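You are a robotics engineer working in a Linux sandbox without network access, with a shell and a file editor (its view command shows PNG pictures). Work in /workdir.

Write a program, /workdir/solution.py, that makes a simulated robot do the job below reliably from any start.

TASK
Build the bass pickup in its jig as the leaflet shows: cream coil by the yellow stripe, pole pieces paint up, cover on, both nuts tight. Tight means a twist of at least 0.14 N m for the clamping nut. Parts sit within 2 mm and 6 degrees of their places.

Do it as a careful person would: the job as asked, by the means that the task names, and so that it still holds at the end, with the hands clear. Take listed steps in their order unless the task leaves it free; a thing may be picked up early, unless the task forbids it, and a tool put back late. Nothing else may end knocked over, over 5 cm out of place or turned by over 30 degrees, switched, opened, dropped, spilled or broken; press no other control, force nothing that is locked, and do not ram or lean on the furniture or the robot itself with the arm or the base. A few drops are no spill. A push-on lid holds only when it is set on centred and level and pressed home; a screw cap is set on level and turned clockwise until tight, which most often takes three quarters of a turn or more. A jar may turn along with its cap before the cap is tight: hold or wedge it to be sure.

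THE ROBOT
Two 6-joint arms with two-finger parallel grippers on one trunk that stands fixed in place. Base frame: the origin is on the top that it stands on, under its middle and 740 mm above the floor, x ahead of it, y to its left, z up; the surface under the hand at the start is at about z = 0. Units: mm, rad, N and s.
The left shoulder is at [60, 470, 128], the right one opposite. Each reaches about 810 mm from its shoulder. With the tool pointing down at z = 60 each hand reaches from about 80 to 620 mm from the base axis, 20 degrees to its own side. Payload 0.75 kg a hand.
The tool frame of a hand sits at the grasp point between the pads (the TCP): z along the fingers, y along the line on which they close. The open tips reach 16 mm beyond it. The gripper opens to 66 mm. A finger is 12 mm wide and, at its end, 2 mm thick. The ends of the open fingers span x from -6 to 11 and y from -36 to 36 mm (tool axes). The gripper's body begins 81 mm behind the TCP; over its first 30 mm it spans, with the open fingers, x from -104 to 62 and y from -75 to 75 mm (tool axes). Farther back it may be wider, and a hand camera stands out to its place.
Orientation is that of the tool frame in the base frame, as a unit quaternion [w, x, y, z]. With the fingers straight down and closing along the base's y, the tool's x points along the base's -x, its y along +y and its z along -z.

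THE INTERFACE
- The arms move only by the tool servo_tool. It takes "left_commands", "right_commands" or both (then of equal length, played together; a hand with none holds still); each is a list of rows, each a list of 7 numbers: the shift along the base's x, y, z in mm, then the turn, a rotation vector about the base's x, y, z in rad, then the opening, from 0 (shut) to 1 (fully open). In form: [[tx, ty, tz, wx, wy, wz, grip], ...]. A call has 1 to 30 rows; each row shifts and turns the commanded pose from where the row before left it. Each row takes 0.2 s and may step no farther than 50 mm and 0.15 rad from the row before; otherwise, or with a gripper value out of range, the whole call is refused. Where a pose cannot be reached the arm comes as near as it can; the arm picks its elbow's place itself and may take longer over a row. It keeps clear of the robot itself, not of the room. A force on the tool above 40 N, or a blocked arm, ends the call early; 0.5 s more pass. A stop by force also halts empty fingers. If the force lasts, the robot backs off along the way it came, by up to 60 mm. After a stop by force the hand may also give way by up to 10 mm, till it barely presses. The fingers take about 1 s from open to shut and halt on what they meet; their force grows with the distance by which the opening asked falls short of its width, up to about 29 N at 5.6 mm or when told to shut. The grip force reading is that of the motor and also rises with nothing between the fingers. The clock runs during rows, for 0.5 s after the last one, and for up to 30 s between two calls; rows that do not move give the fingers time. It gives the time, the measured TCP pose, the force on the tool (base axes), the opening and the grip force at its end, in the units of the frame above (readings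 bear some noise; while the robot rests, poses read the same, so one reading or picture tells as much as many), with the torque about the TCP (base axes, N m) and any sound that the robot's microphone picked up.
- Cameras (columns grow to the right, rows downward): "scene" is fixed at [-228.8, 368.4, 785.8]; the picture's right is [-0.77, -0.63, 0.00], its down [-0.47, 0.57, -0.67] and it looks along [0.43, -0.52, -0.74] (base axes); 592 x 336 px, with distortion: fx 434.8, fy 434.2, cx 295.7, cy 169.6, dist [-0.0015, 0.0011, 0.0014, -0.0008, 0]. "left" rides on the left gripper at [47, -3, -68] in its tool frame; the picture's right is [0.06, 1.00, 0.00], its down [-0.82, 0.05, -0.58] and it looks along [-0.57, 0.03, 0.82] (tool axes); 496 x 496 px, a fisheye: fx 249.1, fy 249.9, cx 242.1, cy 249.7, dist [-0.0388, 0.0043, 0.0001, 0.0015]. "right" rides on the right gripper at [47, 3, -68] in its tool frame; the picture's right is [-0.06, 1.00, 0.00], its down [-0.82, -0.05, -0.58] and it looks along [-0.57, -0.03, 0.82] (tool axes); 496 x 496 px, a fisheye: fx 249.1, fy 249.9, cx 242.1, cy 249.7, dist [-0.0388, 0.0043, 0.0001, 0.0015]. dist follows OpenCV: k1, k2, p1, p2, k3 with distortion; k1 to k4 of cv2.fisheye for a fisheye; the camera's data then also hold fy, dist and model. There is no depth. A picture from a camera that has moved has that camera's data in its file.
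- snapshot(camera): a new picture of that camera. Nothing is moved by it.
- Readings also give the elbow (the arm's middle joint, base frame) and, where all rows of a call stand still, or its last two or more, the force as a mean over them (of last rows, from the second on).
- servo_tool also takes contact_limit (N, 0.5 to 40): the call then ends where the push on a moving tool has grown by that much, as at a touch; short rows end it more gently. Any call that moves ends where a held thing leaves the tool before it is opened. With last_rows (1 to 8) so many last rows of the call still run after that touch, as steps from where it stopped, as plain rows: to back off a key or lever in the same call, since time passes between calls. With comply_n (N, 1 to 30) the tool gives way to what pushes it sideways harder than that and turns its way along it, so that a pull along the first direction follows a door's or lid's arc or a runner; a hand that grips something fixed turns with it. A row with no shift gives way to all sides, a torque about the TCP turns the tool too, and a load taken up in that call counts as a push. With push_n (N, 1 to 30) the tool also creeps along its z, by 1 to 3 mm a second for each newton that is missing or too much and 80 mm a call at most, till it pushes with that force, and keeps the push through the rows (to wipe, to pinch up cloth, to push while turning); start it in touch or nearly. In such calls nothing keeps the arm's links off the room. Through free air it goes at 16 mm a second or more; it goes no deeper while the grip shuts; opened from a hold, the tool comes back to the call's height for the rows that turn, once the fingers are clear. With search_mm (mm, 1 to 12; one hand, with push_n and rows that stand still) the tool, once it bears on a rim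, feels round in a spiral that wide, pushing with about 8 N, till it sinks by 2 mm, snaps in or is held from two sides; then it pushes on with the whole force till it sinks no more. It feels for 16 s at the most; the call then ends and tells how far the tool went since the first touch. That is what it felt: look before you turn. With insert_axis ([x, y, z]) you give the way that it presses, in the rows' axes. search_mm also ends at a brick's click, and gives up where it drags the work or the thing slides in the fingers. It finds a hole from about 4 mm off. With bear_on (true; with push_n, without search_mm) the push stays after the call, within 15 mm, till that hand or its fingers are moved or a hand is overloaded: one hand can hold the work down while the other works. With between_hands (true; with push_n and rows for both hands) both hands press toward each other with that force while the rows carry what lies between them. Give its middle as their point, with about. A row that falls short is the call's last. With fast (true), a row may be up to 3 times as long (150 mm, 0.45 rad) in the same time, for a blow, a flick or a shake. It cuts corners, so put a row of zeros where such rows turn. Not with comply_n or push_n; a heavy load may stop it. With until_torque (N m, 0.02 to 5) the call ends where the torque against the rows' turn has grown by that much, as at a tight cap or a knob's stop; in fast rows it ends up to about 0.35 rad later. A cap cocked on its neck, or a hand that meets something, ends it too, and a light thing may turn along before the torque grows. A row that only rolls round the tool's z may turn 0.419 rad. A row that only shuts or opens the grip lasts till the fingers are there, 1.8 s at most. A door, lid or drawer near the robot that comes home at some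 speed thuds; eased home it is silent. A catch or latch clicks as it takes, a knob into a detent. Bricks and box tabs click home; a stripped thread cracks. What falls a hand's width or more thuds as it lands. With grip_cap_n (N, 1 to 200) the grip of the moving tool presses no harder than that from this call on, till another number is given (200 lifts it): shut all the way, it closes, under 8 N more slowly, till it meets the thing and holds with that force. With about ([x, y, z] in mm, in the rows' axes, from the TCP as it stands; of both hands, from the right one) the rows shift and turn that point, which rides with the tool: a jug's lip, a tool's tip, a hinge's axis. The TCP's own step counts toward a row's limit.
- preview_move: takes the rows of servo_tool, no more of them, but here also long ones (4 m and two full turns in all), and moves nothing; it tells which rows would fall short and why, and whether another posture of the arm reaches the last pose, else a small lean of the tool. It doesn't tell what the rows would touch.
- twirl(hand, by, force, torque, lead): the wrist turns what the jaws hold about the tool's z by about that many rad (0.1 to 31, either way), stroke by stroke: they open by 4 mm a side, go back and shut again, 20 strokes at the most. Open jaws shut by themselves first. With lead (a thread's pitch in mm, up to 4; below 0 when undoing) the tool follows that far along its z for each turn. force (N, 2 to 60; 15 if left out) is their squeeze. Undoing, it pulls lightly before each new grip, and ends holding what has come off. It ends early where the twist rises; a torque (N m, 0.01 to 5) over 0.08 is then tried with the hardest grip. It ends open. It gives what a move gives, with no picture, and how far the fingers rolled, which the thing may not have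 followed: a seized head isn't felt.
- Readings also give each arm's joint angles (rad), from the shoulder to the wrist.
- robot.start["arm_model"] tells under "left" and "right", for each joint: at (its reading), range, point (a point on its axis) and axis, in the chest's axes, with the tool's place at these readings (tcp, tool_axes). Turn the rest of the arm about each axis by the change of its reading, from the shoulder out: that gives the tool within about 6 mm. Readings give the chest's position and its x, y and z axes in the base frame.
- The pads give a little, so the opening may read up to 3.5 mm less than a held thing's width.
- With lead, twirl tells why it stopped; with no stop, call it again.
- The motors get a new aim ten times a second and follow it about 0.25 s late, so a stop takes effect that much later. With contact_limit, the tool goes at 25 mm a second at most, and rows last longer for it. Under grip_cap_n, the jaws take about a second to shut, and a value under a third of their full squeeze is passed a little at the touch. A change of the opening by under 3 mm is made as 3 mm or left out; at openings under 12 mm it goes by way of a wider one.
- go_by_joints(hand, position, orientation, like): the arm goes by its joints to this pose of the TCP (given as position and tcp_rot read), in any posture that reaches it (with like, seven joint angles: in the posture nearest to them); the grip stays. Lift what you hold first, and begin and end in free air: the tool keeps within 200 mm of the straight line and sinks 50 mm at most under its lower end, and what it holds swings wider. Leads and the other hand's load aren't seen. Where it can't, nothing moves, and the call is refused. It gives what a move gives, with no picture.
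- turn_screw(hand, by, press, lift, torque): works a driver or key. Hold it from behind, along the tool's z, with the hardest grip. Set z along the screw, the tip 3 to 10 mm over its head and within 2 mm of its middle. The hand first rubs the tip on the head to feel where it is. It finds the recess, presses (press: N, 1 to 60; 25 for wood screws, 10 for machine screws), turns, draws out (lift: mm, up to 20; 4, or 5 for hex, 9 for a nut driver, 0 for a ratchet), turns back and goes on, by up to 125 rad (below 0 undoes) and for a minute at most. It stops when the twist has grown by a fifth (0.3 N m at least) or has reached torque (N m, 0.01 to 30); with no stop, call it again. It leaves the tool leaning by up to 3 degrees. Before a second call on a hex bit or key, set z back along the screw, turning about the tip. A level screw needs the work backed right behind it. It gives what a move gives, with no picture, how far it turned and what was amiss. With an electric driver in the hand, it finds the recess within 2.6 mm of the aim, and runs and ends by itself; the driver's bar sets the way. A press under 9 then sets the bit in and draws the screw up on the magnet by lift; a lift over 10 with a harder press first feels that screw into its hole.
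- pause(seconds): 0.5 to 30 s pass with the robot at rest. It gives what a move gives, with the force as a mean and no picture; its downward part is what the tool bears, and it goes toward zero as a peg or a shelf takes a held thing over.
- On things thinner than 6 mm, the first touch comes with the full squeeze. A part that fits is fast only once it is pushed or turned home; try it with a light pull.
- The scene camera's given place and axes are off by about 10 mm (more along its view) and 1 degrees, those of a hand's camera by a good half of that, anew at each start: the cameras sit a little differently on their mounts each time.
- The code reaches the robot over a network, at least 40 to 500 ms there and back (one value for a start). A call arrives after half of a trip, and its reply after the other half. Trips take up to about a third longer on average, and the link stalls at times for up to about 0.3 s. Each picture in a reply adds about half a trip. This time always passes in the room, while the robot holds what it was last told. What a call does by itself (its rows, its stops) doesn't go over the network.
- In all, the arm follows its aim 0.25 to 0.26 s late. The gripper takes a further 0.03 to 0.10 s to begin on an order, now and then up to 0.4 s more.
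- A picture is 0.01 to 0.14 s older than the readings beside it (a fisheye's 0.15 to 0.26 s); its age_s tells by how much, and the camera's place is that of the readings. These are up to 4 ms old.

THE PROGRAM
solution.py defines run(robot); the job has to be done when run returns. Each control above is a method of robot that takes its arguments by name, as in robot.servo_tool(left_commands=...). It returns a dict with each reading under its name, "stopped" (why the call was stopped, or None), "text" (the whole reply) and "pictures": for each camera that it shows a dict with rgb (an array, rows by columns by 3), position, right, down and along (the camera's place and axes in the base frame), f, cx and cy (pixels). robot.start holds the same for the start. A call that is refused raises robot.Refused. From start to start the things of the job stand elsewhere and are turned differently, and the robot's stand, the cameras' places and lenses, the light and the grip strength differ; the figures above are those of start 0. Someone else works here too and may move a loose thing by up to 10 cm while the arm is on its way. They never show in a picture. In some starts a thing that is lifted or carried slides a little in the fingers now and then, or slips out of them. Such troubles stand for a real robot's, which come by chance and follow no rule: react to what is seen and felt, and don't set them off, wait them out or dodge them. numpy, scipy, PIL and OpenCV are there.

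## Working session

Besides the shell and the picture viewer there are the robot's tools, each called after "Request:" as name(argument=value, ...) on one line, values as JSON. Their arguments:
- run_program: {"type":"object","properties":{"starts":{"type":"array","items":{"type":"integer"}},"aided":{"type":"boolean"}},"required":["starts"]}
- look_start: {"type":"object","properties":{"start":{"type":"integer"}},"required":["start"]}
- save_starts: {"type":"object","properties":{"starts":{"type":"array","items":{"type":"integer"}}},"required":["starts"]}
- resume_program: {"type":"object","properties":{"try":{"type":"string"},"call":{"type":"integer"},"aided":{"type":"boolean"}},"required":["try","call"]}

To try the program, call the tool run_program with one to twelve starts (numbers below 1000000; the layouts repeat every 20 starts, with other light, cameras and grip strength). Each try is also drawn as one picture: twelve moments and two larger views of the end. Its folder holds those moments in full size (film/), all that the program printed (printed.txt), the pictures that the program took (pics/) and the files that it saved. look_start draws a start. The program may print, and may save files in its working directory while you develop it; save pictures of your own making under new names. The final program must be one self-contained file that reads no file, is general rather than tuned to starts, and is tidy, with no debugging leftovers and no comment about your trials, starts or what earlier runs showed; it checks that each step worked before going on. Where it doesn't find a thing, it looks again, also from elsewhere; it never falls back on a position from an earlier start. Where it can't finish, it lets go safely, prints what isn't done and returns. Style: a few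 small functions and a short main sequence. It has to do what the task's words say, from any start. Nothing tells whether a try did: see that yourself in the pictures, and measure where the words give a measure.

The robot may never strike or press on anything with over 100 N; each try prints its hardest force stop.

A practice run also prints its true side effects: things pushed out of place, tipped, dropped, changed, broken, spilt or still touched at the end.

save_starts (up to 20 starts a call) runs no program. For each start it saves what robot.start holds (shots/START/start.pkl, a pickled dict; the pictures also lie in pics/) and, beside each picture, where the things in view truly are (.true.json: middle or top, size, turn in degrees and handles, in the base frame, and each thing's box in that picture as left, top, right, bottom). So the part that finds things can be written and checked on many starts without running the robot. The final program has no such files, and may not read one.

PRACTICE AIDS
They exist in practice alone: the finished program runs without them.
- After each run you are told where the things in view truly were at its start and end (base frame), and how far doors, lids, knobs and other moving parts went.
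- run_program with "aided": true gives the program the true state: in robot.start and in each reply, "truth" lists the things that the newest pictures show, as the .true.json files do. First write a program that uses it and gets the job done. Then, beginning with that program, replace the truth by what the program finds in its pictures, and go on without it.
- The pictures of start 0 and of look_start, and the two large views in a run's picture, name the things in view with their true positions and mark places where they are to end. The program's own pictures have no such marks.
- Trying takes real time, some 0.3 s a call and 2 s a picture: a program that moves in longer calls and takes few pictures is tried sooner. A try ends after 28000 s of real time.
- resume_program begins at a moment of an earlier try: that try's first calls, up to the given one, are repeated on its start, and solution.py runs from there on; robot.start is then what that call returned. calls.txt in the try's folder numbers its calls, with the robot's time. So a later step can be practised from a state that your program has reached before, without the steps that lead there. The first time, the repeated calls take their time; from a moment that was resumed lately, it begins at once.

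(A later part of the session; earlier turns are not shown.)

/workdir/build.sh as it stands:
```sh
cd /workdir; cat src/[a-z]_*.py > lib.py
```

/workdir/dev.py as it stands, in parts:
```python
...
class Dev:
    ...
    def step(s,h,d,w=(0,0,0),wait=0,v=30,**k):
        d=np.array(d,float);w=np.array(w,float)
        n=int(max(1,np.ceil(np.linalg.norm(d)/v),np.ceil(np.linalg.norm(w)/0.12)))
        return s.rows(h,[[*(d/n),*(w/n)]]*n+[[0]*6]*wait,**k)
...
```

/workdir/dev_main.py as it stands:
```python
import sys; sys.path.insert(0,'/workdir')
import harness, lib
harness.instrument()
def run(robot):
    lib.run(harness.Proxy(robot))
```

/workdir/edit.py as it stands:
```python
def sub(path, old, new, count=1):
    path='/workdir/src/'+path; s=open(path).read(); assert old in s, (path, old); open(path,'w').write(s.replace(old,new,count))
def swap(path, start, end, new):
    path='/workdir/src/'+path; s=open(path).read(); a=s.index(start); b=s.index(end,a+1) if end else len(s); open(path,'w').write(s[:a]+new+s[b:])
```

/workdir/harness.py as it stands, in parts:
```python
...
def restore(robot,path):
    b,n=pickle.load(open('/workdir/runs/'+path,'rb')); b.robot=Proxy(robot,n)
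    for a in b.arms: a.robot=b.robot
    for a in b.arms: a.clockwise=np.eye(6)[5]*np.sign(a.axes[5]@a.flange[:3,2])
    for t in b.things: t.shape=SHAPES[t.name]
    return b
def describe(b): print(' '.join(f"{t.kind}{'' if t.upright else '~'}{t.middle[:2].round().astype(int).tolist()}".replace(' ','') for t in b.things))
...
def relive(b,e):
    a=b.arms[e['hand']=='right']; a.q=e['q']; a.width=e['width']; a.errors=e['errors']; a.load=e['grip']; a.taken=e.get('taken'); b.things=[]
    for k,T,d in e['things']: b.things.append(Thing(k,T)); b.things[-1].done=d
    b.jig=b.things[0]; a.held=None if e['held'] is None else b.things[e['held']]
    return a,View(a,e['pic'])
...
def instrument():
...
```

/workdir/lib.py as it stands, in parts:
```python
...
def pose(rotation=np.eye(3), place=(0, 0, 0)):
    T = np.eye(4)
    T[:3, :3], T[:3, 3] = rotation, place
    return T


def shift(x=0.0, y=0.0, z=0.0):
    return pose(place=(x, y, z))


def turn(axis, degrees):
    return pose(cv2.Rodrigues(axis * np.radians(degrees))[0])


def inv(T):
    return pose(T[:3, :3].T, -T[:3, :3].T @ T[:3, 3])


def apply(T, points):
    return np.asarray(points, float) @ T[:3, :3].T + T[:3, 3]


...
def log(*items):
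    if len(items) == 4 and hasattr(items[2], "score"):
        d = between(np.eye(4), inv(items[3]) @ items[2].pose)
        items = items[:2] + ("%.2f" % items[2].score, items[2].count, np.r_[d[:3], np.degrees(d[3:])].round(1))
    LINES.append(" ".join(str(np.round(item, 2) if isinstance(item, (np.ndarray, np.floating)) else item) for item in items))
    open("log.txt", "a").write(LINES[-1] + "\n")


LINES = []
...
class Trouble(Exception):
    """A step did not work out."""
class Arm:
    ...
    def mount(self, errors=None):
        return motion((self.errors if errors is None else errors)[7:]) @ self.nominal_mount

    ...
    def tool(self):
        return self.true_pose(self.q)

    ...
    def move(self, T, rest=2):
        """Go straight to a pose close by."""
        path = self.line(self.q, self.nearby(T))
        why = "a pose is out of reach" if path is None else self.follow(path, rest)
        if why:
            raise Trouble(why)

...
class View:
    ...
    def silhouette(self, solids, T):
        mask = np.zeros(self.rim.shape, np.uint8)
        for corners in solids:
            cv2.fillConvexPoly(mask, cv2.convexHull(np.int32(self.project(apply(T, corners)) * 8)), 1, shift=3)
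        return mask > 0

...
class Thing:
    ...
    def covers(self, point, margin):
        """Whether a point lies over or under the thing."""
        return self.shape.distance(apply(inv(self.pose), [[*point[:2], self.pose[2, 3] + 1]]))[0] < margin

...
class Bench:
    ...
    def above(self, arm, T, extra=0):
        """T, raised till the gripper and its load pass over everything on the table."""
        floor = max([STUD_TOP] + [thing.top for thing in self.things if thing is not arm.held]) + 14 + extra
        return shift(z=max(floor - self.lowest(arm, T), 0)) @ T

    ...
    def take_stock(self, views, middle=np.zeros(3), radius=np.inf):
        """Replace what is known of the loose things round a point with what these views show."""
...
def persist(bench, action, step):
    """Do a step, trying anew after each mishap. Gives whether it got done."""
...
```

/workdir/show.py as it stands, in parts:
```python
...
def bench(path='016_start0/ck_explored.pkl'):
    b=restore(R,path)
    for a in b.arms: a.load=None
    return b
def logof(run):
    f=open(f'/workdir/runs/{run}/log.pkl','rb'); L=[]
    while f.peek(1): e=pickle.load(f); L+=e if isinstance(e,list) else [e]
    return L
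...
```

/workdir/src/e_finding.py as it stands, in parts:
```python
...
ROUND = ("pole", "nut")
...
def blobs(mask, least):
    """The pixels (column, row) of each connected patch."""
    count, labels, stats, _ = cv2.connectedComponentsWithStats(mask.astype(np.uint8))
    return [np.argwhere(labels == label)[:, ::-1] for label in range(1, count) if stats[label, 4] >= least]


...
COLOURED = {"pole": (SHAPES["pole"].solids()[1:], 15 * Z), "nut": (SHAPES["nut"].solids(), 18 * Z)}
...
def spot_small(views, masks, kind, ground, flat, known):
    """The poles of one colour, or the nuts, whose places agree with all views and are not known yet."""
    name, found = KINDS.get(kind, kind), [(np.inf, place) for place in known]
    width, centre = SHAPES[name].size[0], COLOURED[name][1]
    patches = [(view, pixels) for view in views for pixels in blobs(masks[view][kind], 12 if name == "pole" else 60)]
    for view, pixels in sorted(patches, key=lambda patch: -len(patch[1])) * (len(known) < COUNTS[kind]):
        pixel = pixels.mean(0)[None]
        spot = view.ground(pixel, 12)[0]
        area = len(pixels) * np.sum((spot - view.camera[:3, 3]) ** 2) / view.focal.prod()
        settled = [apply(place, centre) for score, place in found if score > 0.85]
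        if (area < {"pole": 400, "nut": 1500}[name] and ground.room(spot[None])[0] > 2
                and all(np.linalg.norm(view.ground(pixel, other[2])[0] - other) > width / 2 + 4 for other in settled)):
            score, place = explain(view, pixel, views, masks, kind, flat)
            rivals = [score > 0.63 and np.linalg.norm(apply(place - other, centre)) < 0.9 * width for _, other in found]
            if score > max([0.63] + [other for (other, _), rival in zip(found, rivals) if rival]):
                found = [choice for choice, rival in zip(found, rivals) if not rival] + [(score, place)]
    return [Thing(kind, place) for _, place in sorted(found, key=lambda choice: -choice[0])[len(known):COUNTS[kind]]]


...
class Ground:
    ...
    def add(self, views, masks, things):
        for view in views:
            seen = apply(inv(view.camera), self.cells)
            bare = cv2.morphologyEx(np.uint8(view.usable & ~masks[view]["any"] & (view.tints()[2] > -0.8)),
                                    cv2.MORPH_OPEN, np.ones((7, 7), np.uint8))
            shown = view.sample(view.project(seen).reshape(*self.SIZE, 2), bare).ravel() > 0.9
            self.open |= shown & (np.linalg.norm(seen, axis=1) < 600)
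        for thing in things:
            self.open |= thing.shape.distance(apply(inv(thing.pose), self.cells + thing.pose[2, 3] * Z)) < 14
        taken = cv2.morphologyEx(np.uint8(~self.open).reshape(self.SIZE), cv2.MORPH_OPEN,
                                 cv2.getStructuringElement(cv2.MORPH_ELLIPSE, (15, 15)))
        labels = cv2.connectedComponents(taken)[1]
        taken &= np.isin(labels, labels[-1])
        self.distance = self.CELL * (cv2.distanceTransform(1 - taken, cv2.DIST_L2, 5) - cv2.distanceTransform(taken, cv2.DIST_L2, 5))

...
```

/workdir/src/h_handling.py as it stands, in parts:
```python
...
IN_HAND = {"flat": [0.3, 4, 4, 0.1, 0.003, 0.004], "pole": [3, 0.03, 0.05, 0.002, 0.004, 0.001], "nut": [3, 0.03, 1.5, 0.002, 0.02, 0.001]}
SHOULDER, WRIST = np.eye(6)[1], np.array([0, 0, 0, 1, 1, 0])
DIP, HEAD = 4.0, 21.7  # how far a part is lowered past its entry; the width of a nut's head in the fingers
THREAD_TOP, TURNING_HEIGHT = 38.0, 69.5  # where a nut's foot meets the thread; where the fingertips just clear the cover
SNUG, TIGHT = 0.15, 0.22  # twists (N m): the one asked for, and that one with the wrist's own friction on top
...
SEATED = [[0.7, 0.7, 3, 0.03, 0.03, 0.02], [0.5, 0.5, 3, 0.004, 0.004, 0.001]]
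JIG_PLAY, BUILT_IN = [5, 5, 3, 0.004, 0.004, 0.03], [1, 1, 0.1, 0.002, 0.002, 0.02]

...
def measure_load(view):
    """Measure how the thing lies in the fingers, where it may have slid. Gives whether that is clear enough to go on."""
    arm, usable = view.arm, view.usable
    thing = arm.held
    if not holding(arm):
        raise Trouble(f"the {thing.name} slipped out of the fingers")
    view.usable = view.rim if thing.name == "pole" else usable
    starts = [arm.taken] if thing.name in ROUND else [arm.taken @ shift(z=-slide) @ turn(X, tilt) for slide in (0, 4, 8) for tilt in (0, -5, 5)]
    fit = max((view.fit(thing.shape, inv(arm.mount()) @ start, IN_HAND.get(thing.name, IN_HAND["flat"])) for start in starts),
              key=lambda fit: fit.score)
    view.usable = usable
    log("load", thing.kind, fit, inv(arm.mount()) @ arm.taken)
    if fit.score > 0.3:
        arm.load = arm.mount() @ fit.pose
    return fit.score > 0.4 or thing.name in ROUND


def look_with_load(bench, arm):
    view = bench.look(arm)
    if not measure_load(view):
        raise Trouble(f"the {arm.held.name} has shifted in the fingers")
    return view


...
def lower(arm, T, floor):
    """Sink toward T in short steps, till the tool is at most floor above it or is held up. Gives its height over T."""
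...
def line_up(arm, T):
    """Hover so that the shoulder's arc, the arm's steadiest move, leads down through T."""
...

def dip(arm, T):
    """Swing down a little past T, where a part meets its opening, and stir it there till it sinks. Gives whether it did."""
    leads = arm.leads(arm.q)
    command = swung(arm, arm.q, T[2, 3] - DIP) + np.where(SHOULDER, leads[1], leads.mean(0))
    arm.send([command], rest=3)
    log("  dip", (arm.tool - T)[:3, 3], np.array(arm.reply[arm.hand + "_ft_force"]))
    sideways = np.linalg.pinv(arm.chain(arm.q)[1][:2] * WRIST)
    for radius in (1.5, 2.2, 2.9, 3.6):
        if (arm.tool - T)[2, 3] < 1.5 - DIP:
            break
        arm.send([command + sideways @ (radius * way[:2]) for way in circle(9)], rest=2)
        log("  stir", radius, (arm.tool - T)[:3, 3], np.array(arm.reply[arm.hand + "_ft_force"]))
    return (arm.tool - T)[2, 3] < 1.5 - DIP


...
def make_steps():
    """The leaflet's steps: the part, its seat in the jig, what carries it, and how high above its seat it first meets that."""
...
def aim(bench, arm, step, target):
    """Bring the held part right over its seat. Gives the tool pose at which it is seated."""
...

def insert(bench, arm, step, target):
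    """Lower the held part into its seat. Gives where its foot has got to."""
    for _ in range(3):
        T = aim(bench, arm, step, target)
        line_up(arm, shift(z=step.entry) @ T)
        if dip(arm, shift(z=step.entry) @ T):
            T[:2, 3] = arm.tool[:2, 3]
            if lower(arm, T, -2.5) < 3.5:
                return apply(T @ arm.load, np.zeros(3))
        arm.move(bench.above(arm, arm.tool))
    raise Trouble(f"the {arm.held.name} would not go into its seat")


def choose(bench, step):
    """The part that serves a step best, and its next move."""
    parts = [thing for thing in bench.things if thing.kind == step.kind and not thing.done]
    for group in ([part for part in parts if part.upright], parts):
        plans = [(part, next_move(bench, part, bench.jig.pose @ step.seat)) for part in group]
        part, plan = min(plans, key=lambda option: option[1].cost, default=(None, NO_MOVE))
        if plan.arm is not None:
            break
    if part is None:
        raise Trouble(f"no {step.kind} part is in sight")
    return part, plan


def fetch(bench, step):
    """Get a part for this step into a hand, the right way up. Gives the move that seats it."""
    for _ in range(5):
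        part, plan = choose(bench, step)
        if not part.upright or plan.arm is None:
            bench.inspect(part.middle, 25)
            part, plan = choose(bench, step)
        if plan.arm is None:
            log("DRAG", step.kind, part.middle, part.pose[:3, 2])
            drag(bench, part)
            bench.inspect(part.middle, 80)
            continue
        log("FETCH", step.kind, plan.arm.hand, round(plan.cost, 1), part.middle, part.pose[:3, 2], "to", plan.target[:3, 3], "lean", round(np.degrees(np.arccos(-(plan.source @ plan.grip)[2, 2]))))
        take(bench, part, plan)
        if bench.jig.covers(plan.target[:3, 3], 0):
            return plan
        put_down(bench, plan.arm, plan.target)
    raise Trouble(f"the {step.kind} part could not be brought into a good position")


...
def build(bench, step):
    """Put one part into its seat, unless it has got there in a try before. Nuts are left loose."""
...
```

View /workdir/tmp/s.png

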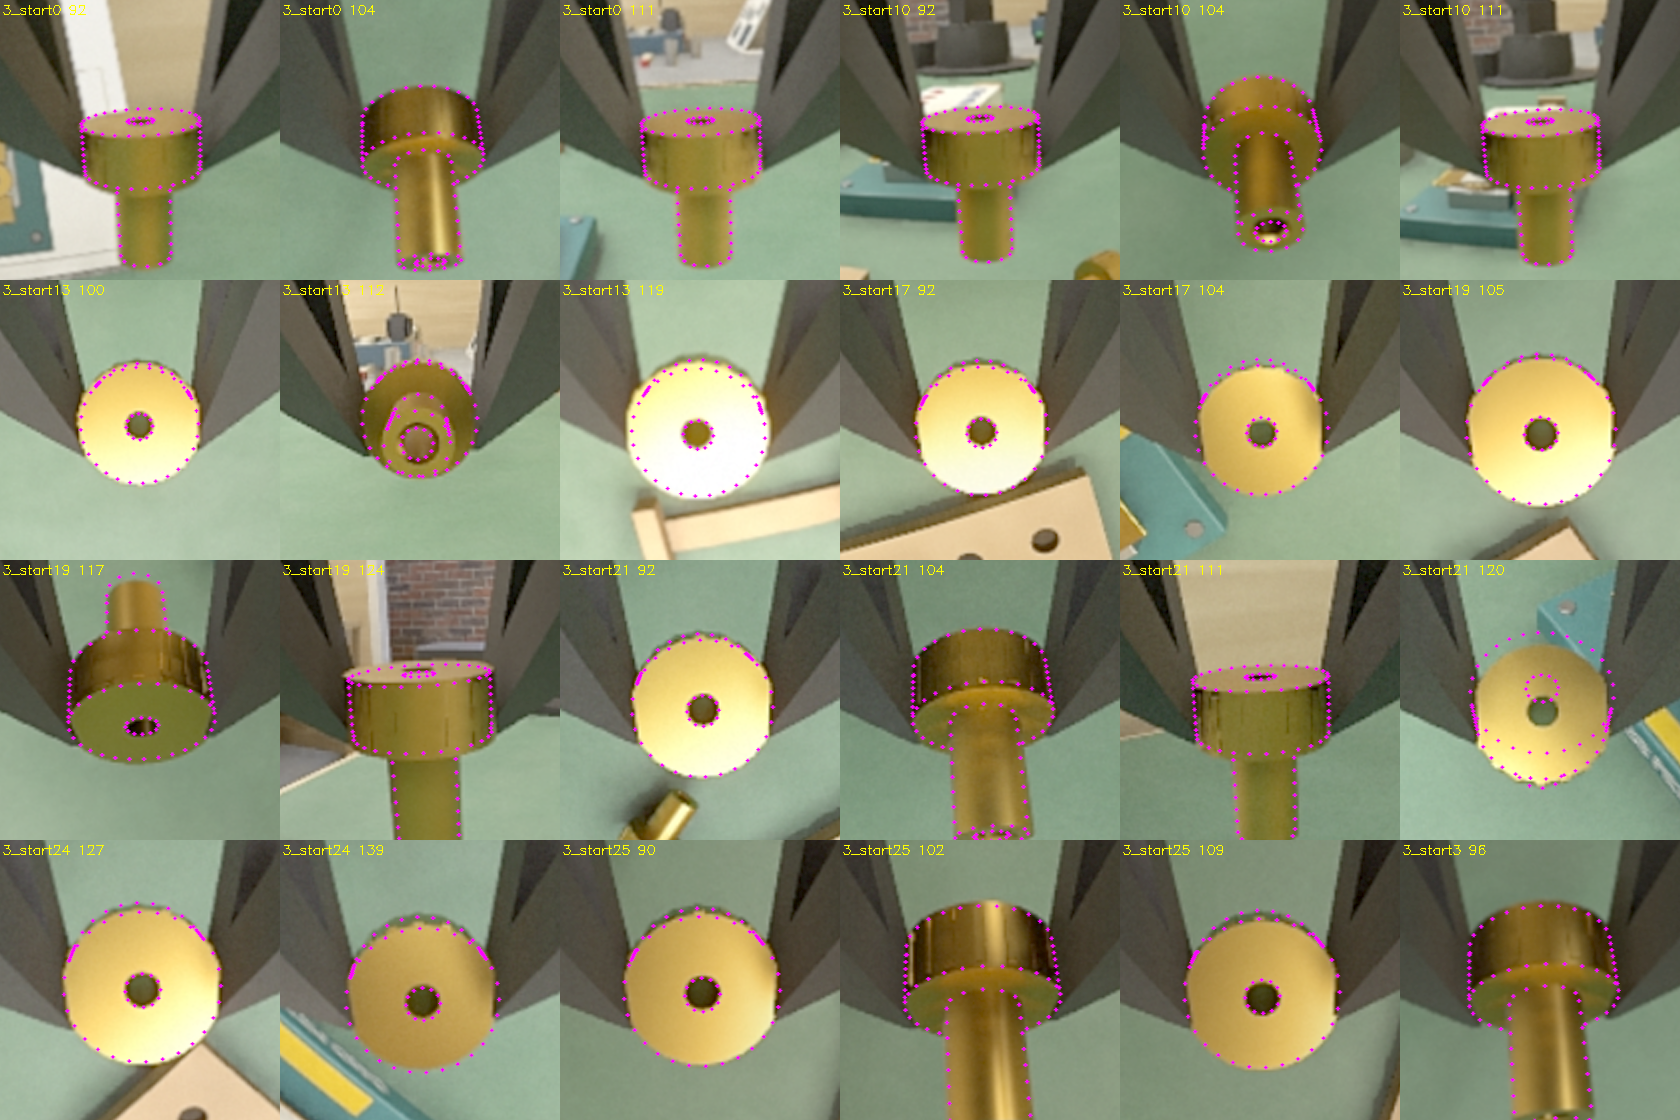

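```bash
cd /workdir && cat > t.py <<'E'
from edit import *
H='h_handling.py'
swap(H,'    starts = [arm.taken] if thing.name in ROUND','def look_with_load','''    slides, tilts = (0,) if thing.name == "pole" else (0, 4, 8), (0,) if thing.name in ROUND else (0, -5, 5)
    starts = [inv(arm.mount()) @ arm.taken @ shift(z=-slide) @ turn(X, tilt) for slide in slides for tilt in tilts]
    fit = max((view.fit(thing.shape, start, IN_HAND.get(thing.name, IN_HAND["flat"])) for start in starts), key=lambda fit: fit.score)
    view.usable, clear = usable, fit.score > {"pole": 0.3, "nut": 0.55}.get(thing.name, 0.4)
    log("load", thing.kind, fit, inv(arm.mount()) @ arm.taken)
    arm.load = arm.mount() @ fit.pose if clear else arm.taken
    return clear or thing.name == "pole"


''')
sub(H,'JIG_PLAY, BUILT_IN = [5, 5, 3,','JIG_PLAY, BUILT_IN = [5, 5, 0.7,')
sub(H,'''def dip(arm, T):
    """Swing down a little past T, where a part meets its opening, and stir it there till it sinks. Gives whether it did."""''','''def dip(arm, T, stirs):
    """Swing down a little past T, where a part meets its opening, and stir it there till it sinks. Gives its height over T."""''')
sub(H,'''    for radius in (1.5, 2.2, 2.9, 3.6):
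        if (arm.tool - T)[2, 3] < 1.5 - DIP:''','''    for radius in 1.5 + 0.7 * np.arange(stirs):
        if (arm.tool - T)[2, 3] < SUNK:''')
sub(H,'    return (arm.tool - T)[2, 3] < 1.5 - DIP\n','    return (arm.tool - T)[2, 3]\n')
sub(H,'DIP, HEAD = 4.0, 21.7  # how far a part is lowered past its entry; the width of a nut\'s head in the fingers\n',
 '''DIP, SUNK, BLOCKED = 4.0, -2.5, -0.7  # how far a part is led past its entry; the heights read when it is in, and when on the rim
HEAD = 21.7  # the width of a nut's head in the fingers
''')
swap(H,'def insert(','def choose','''def insert(bench, arm, step, target):
    """Lower the held part into its seat. Gives where its foot has got to.

    Where it is held up on the rim, the height of that touch tells how far it sticks out, which corrects the next aim."""
    for stirs in (1, 2, 3, 4):
        T = aim(bench, arm, step, target)
        line_up(arm, shift(z=step.entry) @ T)
        height = dip(arm, shift(z=step.entry) @ T, stirs)
        if height < SUNK:
            T[:2, 3] = arm.tool[:2, 3]
            if lower(arm, T, -2.5) < 3.5:
                return apply(T @ arm.load, np.zeros(3))
        else:
            arm.taken = arm.load @ shift(z=BLOCKED - height)
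        arm.move(bench.above(arm, arm.tool))
    raise Trouble(f"the {arm.held.name} would not go into its seat")


''')
sub('e_finding.py','''    patches = [(view, pixels) for view in views for pixels in blobs(masks[view][kind], 12 if name == "pole" else 60)]
''','''    for view in views:
        taken = view.silhouette([apply(place, corners) for place in known for corners in COLOURED[name][0]], inv(view.camera))
        masks[view][kind] &= cv2.dilate(np.uint8(taken), np.ones((5, 5), np.uint8)) == 0
    patches = [(view, pixels) for view in views for pixels in blobs(masks[view][kind], 12 if name == "pole" else 60)]
''')
E
python t.py; sh build.sh; cat > t.py <<'E'
from show import *
run='053_start9'; L=logof(run)
for idx in (range(85,89),range(108,112),range(129,133),range(89,103)):
    b=bench(run+'/ck_t434.pkl'); V=[relive(b,L[i])[1] for i in idx]; b.arms[0].held=b.arms[1].held=None
    del LINES[:]; b.take_stock(V,np.array([139.7,28,50]),130); describe(b); print([ (t.middle,t.pose[:3,2]) for t in b.things if t.kind=='red' and not t.done])
    print('\n'.join(l.split('[')[0] for l in LINES if 'round red' in l))
E
python t.py
```

```text
jig[156,-1] rack[131,-235] cover[298,222] nut~[260,-143] nut~[364,-275] stand[127,234] plate[156,-1] cream[140,-1] black[173,-1] blue[173,-29] blue[173,-10] blue[173,9] blue[173,28] red[140,-29] red[140,-10] red[140,9] red~[140,25]
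[(array([140.14,  25.07,  46.99]), array([-0.01, -0.9 ,  0.43]))]
   round red 0.12 0.12 0.82 0.55 
   round red 0.12 0.12 0.86 0.59 
   round red 0 0 0.68 0.47 
   round red 0.12 0.12 0.87 0.6 
   round red 0.12 0.12 0.81 0.54 
   round red 0.05 0.05 0.9 0.82 
   round red 0.05 0.05 0.91 0.69 
jig[156,-1] rack[131,-235] stand[127,234] plate[156,-1] cream[140,-1] black[173,-1] blue[173,-29] blue[173,-10] blue[173,9] blue[173,28] red[140,-29] red[140,-10] red[140,9] cover[298,222] nut~[258,-142] nut~[364,-274] red~[138,25]
[(array([137.93,  24.77,  47.02]), array([-0.24, -0.96,  0.12]))]
   round red 0.12 0.12 0.85 0.63 
   round red 0.12 0.12 0.84 0.58 
   round red 0 0 0.73 0.43 
   round red 0.12 0.12 0.79 0.42 
   round red 0.12 0.12 0.72 0.46 
   round red 0.05 0.05 0.85 0.75 
   round red 0.05 0.05 0.85 0.65 
jig[156,-1] rack[131,-235] stand[127,234] plate[156,-1] cream[140,-1] black[173,-1] blue[173,-29] blue[173,-10] blue[173,9] blue[173,28] red[140,-29] red[140,-10] red[140,9] cover[298,222] nut~[258,-141] nut~[363,-275] red~[138,24]
[(array([137.76,  24.11,  46.99]), array([-0.23, -0.94,  0.24]))]
   round red 0.12 0.12 0.85 0.63 
   round red 0 0 0.71 0.47 
   round red 0.12 0.12 0.83 0.56 
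   round red 0.12 0.12 0.79 0.49 
   round red 0.05 0.05 0.85 0.77 
   round red 0.13 0.13 0.8 0.58 
jig[156,-1] rack[131,-235] cover[298,222] nut~[260,-143] nut~[364,-275] stand[127,234] plate[156,-1] cream[140,-1] black[173,-1] blue[173,-29] blue[173,-10] blue[173,9] blue[173,28] red[140,-29] red[140,-10] red[140,9] red[139,24]
[(array([139.49,  23.98,  40.04]), array([-0.,  0.,  1.]))]
   round red 0 0 0.48 0.65 
   round red 0.12 0.12 0.53 0.67 
   round red 0.12 0.12 0.53 0.68 
   round red 0.12 0.12 0.54 0.72 
   round red 0.12 0.12 0.54 0.64 
   round red 0 0 0.45 0.55 
   round red 0.12 0.12 0.53 0.78 
   round red 0.12 0.12 0.53 0.78 
   round red 0.12 0.12 0.5 0.74 
   round red 0.12 0.12 0.5 0.74 
   round red 0.0 0.0 0.34 0.54 
   round red 0.0 0.0 0.32 0.57 
   round red 0.0 0.0 0.32 0.49 
   round red 0.0 0.0 0.34 0.53 
   round red 0.0 0.0 0.3 0.67 
   round red 0.0 0.0 0.32 0.56 
   round red 0.0 0.0 0.34 0.52 
   round red 0.0 0.0 0.32 0.58 
   round red 0.0 0.0 0.32 0.58 
   round red 0 0 0.29 0.47 
```

```bash
cd /workdir && cat > t.py <<'E'
from edit import *
sub('h_handling.py','if not part.upright or plan.arm is None:\n            bench.inspect','if not part.upright or plan.arm is None or bench.jig.covers(part.middle, 0):\n            bench.inspect')
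E
python t.py; sh build.sh; cat > res.sh <<'E'
# sh res.sh CHECKPOINT LASTSTEP : go on from a checkpoint taken at a mishap
cat > /workdir/solution.py <<F
import sys; sys.path.insert(0,'/workdir')
import harness, lib
harness.instrument()
def run(robot):
    b=harness.restore(robot,'$1'); S=lib.make_steps(); first=sum(t.done for t in b.things)-3; b.mishaps=[]
    def again(bench,step):
        if not bench.mishaps and step is S[first] and '/ck_s' not in '$1': raise lib.Trouble('resumed')
        lib.build(bench,step)
    for s in S[first:$2]:
        if not lib.persist(b,again,s): break
F
E
sh res.sh 053_start9/ck_t434.pkl 11
```

```text
(no output)
```

Request:
resume_program(try="053_start9", call=434)

```text
start 9: the program ran to its end; ended at 879 s after 97 calls; force stops 0; side effects: none; picture: runs/055_start9/film.png
truly, at the start (base frame, mm): pickup baseplate middle [133.0, 235.0, 18.0], turned -90.0 degrees; pickup coil middle [80.0, 51.0, 6.0], turned 82.0 degrees; pole piece middle [154.0, -190.0, 14.0], turned -166.0 degrees; pole piece middle [97.0, -223.0, 10.0], turned -22.0 degrees; pole piece middle [-32.0, -101.0, 10.0], turned -162.0 degrees; pole piece middle [154.0, -280.0, 14.0], turned -90.0 degrees; pickup coil middle [178.0, 349.0, 6.0], turned -5.0 degrees; pole piece middle [133.0, -104.0, 10.0], turned 35.0 degrees; pole piece middle [23.0, -165.0, 10.0], turned 82.0 degrees; pole piece middle [207.0, -146.0, 10.0], turned 40.0 degrees; pole piece middle [41.0, -216.0, 10.0], turned -20.0 degrees; pickup cover middle [304.0, 224.0, 10.0], turned 95.0 degrees; clamping nut middle [266.0, -142.0, 11.0], turned -102.0 degrees; clamping nut middle [369.0, -278.0, 11.0], turned 75.0 degrees; leaflet middle [475.0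, -20.0, 133.0], turned -94.0 degrees
truly, at the end (base frame, mm): pickup baseplate middle [163.0, 0.0, 32.0], turned -90.0 degrees; pickup coil middle [147.0, 0.0, 36.0], turned 90.0 degrees; pole piece middle [147.0, -28.0, 40.0], turned -154.0 degrees; pole piece middle [147.0, 29.0, 40.0], turned -57.0 degrees; pole piece middle [147.0, 10.0, 40.0], turned -52.0 degrees; pole piece middle [147.0, -9.0, 40.0], turned -58.0 degrees; pickup coil middle [180.0, 1.0, 36.0], turned 90.0 degrees; pole piece middle [180.0, 29.0, 40.0], turned 29.0 degrees; pole piece middle [180.0, 10.0, 40.0], turned 135.0 degrees; pole piece middle [180.0, -28.0, 40.0], turned 44.0 degrees; pole piece middle [180.0, -9.0, 40.0], turned 15.0 degrees; pickup cover middle [304.0, 224.0, 10.0], turned 95.0 degrees; clamping nut middle [266.0, -142.0, 11.0], turned -102.0 degrees; leaflet middle [475.0, -20.0, 133.0], turned -94.0 degrees
Mishap at 'again red': resumed
```

```bash
cd /workdir && grep -v "round\|^ \[" runs/053_start24/log.txt | sed -n '/FETCH plate/,/checkpoint s1/p' | cut -c1-200; grep -E "STOCK|TROUBLE" runs/053_start3/log.txt | sed 's/.*STOCK/STOCK/' | cut -c1-330 | head -8
```

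```text
FETCH plate left 2.6 [288.3  232.04  15.  ] [0. 0. 1.] to [314.69  -3.1   28.  ] lean 15
[24] track plate 0.88 141 [ 0.   1.  -0.1  0.3  0.  -0.2]
   filled 0.88
[25] track plate 0.87 139 [-0.4  0.3 -0.   0.  -0.  -0.1]
   filled 0.87
STOP left [267.23 141.21  76.18] stopped in row 6 (left hand): the held thing left the tool; the commanded pose is now the measured one
TROUBLE the arm met something on its way
checkpoint t96 call 96
[26] [27] [28] [29]    flat plate plate 0.95 0.67 [257.32 181.26   9.88] [[  0.94  -0.03  -0.35 257.32]
   flat cream coil 1.12 0.97 [356.91 134.24   0.  ] [[ -0.04  -1.     0.   356.91]
STOCK cover[480,203,10] black[381,350,6] red[159,-257,10] red[242,-258,10] red[172,-219,10] red[300,-284,14] blue[326,-147,10] blue[186,-182,10] blue[213,-102,10] blue[301,-254,14] nut~[390,-342,11] n
[30] seated plate 0.11 15 [ 0.1  0.  -1.1 -0.1  0.   0.1]
   off [0.23 0.05 1.26] jig 0.97 261 
[31] seated plate 0.19 31 [-0.2  0.2  1.1  0.7  0.1  0.1]
   off [0.23 0.21 2.14] jig 0.82 243 
[32] seated plate 0.23 35 [-0.2 -0.   0.7 -1.1  0.1 -0.2]
   off [0.39 0.13 2.18] jig 0.83 243 
[33] [34] [35] [36]    flat plate plate 0.95 0.66 [257.15 180.94   9.69] [[ -0.94   0.03  -0.34 257.15]
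STOCK cover[480,203,10] black[381,350,6] red[159,-257,10] red[242,-258,10] red[172,-219,10] red[300,-284,14] blue[326,-147,10] blue[186,-182,10] blue[213,-102,10] blue[301,-254,14] nut~[390,-342,11] n
DRAG plate [256.81 180.93  10.63] [-0.34 -0.01  0.94]
[37] [38] [39] [40]    flat plate plate 0.95 0.73 [243.62 184.38   7.7 ] [[ -0.96   0.01  -0.26 243.62]
STOCK cover[480,203,10] black[381,350,6] red[159,-257,10] red[242,-258,10] red[172,-219,10] red[300,-284,14] blue[326,-147,10] blue[186,-182,10] blue[213,-102,10] blue[301,-254,14] nut~[390,-342,11] n
FETCH plate left 18.8 [243.35 184.38   8.66] [-0.26  0.    0.96] to [314.69  -3.1   28.  ] lean 21
[41] track plate 0.91 146 [-0.2  0.  -0.3  0.7 -0.   0.3]
   filled 0.91
[42] track plate 0.84 134 [-0.   0.2  0.1 -0.1 -0.9 -0.1]
   filled 0.84
TROUBLE the fingers missed the plate
checkpoint t171 call 171
[43] [44] [45] [46]    flat plate plate 0.94 0.78 [239.95 184.11   0.69] [[  1.    -0.09  -0.01 239.95]
   flat cream coil 1.11 0.97 [356.92 134.37   0.  ] [[ -0.04  -1.     0.   356.92]
STOCK cover[480,203,10] black[381,350,6] red[159,-257,10] red[242,-258,10] red[172,-219,10] red[300,-284,14] blue[326,-147,10] blue[186,-182,10] blue[213,-102,10] blue[301,-254,14] nut~[390,-342,11] n
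[47] seated plate 0.12 17 [ 0.1 -0.  -1.3  0.2  0.2 -0. ]
   off [0.14 0.05 1.61] jig 0.99 264 
[48] seated plate 0.23 35 [-0.2  0.1  0.9  1.1  0.1  0. ]
   off [0.19 0.12 2.27] jig 0.83 246 
[49] seated plate 0.24 36 [-0.3 -0.4  1.6 -0.3 -0.2 -0.1]
   off [0.44 0.41 2.08] jig 0.84 250 
FETCH plate left 27.8 [239.94 184.11   1.69] [-0.01 -0.    1.  ] to [314.69  -3.1   28.  ] lean 15
[50] track plate 0.82 131 [-0.3  0.8 -0.4 -0.  -0.  -0.1]
   filled 0.82
[51] track plate 0.80 128 [ 0.1  0.2 -0.2  0.1 -0.   0. ]
   filled 0.8
[52] load plate 0.82 125 [-0.3  0.4 -2.5  5.5 -0.  -0.6]
jig  0.98 216 [-0.2  0.2 -0.5  0.  -0.  -0. ]
[53] load plate 0.84 127 [-0.3  0.4 -3.1  7.   0.  -0.7]
jig  0.99 179 [-0.3 -0.8  0.5  0.   0.2  0. ]
[54] load plate 0.77 116 [-0.4  0.2 -2.5  6.8  0.1 -0.7]
  lined up 4 [0.22 0.25] 3.03
  dip [-0.    0.13 -9.37] [ 1.  -3.1  3.4]
  lower 2.1 [ 0.21 -1.15 -0.92]
  lower -2.5 [ 0.22 -0.92 -1.  ]
[55] seated plate 0.87 139 [ 0.5 -0.5 -0.2  0.3  0.8  0.1]
   off [0.64 0.53 0.9 ] jig 0.67 218 
checkpoint s0 call 238
FETCH cream left 5.2 [356.92 134.37   6.  ] [0. 0. 1.] to [298.19  -2.77  30.  ] lean 15
[56] track cream 1.00 134 [-0.3 -0.1 -0.3 -0.  -0.  -0.3]
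   filled 1.0
[57] track cream 0.96 129 [-0.   0.   0.2  0.  -0.   0. ]
   filled 0.96
[58] load cream 0.89 108 [-0.   0.1  0.1 -0.4 -0.  -0.2]
jig  0.86 139 [ 0.3 -0.3  0.7  0.1 -0.1  0. ]
base plate 0.85 63 [ 0.  -0.1 -0.   0.   0.   0.3]
[59] load cream 0.88 106 [-0.   0.1 -0.  -0.  -0.  -0.2]
jig  0.87 152 [ 0.3 -0.3  0.2  0.  -0.1  0. ]
base plate 0.87 73 [ 0.1  0.  -0.   0.   0.   0.2]
  lined up 4 [-0.14 -0.15] 4.05
  dip [-0.51  0.22 -5.45] [-1.2  2.1  2.5]
  lower -2.5 [ 0.35 -0.24  0.27]
[60] seated cream 1.00 134 [ 0.1  0.2 -0.   0.2  0.   0.3]
   off [0.37 0.25 0.21] jig 0.83 155 
checkpoint s1 call 269
STOCK plate[80,184,15] cover[235,103,10] cream[255,-27,6] black[187,282,6] red[247,-237,10] red[202,-302,10] red[126,-327,10] red[-62,-236,10] blue[144,-288,10] blue[167,-371,10] blue[-13,-360,10] blue[-16,-373,10] nut~[179,-215,11] nut~[291,-274,11]
STOCK cover[235,103,10] red[247,-237,10] red[202,-302,10] red[126,-327,10] red[-62,-236,10] nut~[179,-215,11] nut~[291,-274,11]
TROUBLE no blue part is in sight
STOCK cover[235,103,10] red[247,-237,10] red[-62,-236,10] nut~[291,-274,11] red[202,-302,10] red[126,-327,10] blue[68,-270,14] nut~[179,-216,11]
STOCK nut~[291,-274,11] nut~[179,-216,11]
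STOCK nut~[291,-274,11] nut~[252,-320,11]
STOCK nut~[292,-273,11]
STOCK nut~[251,-320,11]
```

```bash
cd /workdir && sh build.sh && cp dev_main.py solution.py
```

```text
(no output)
```

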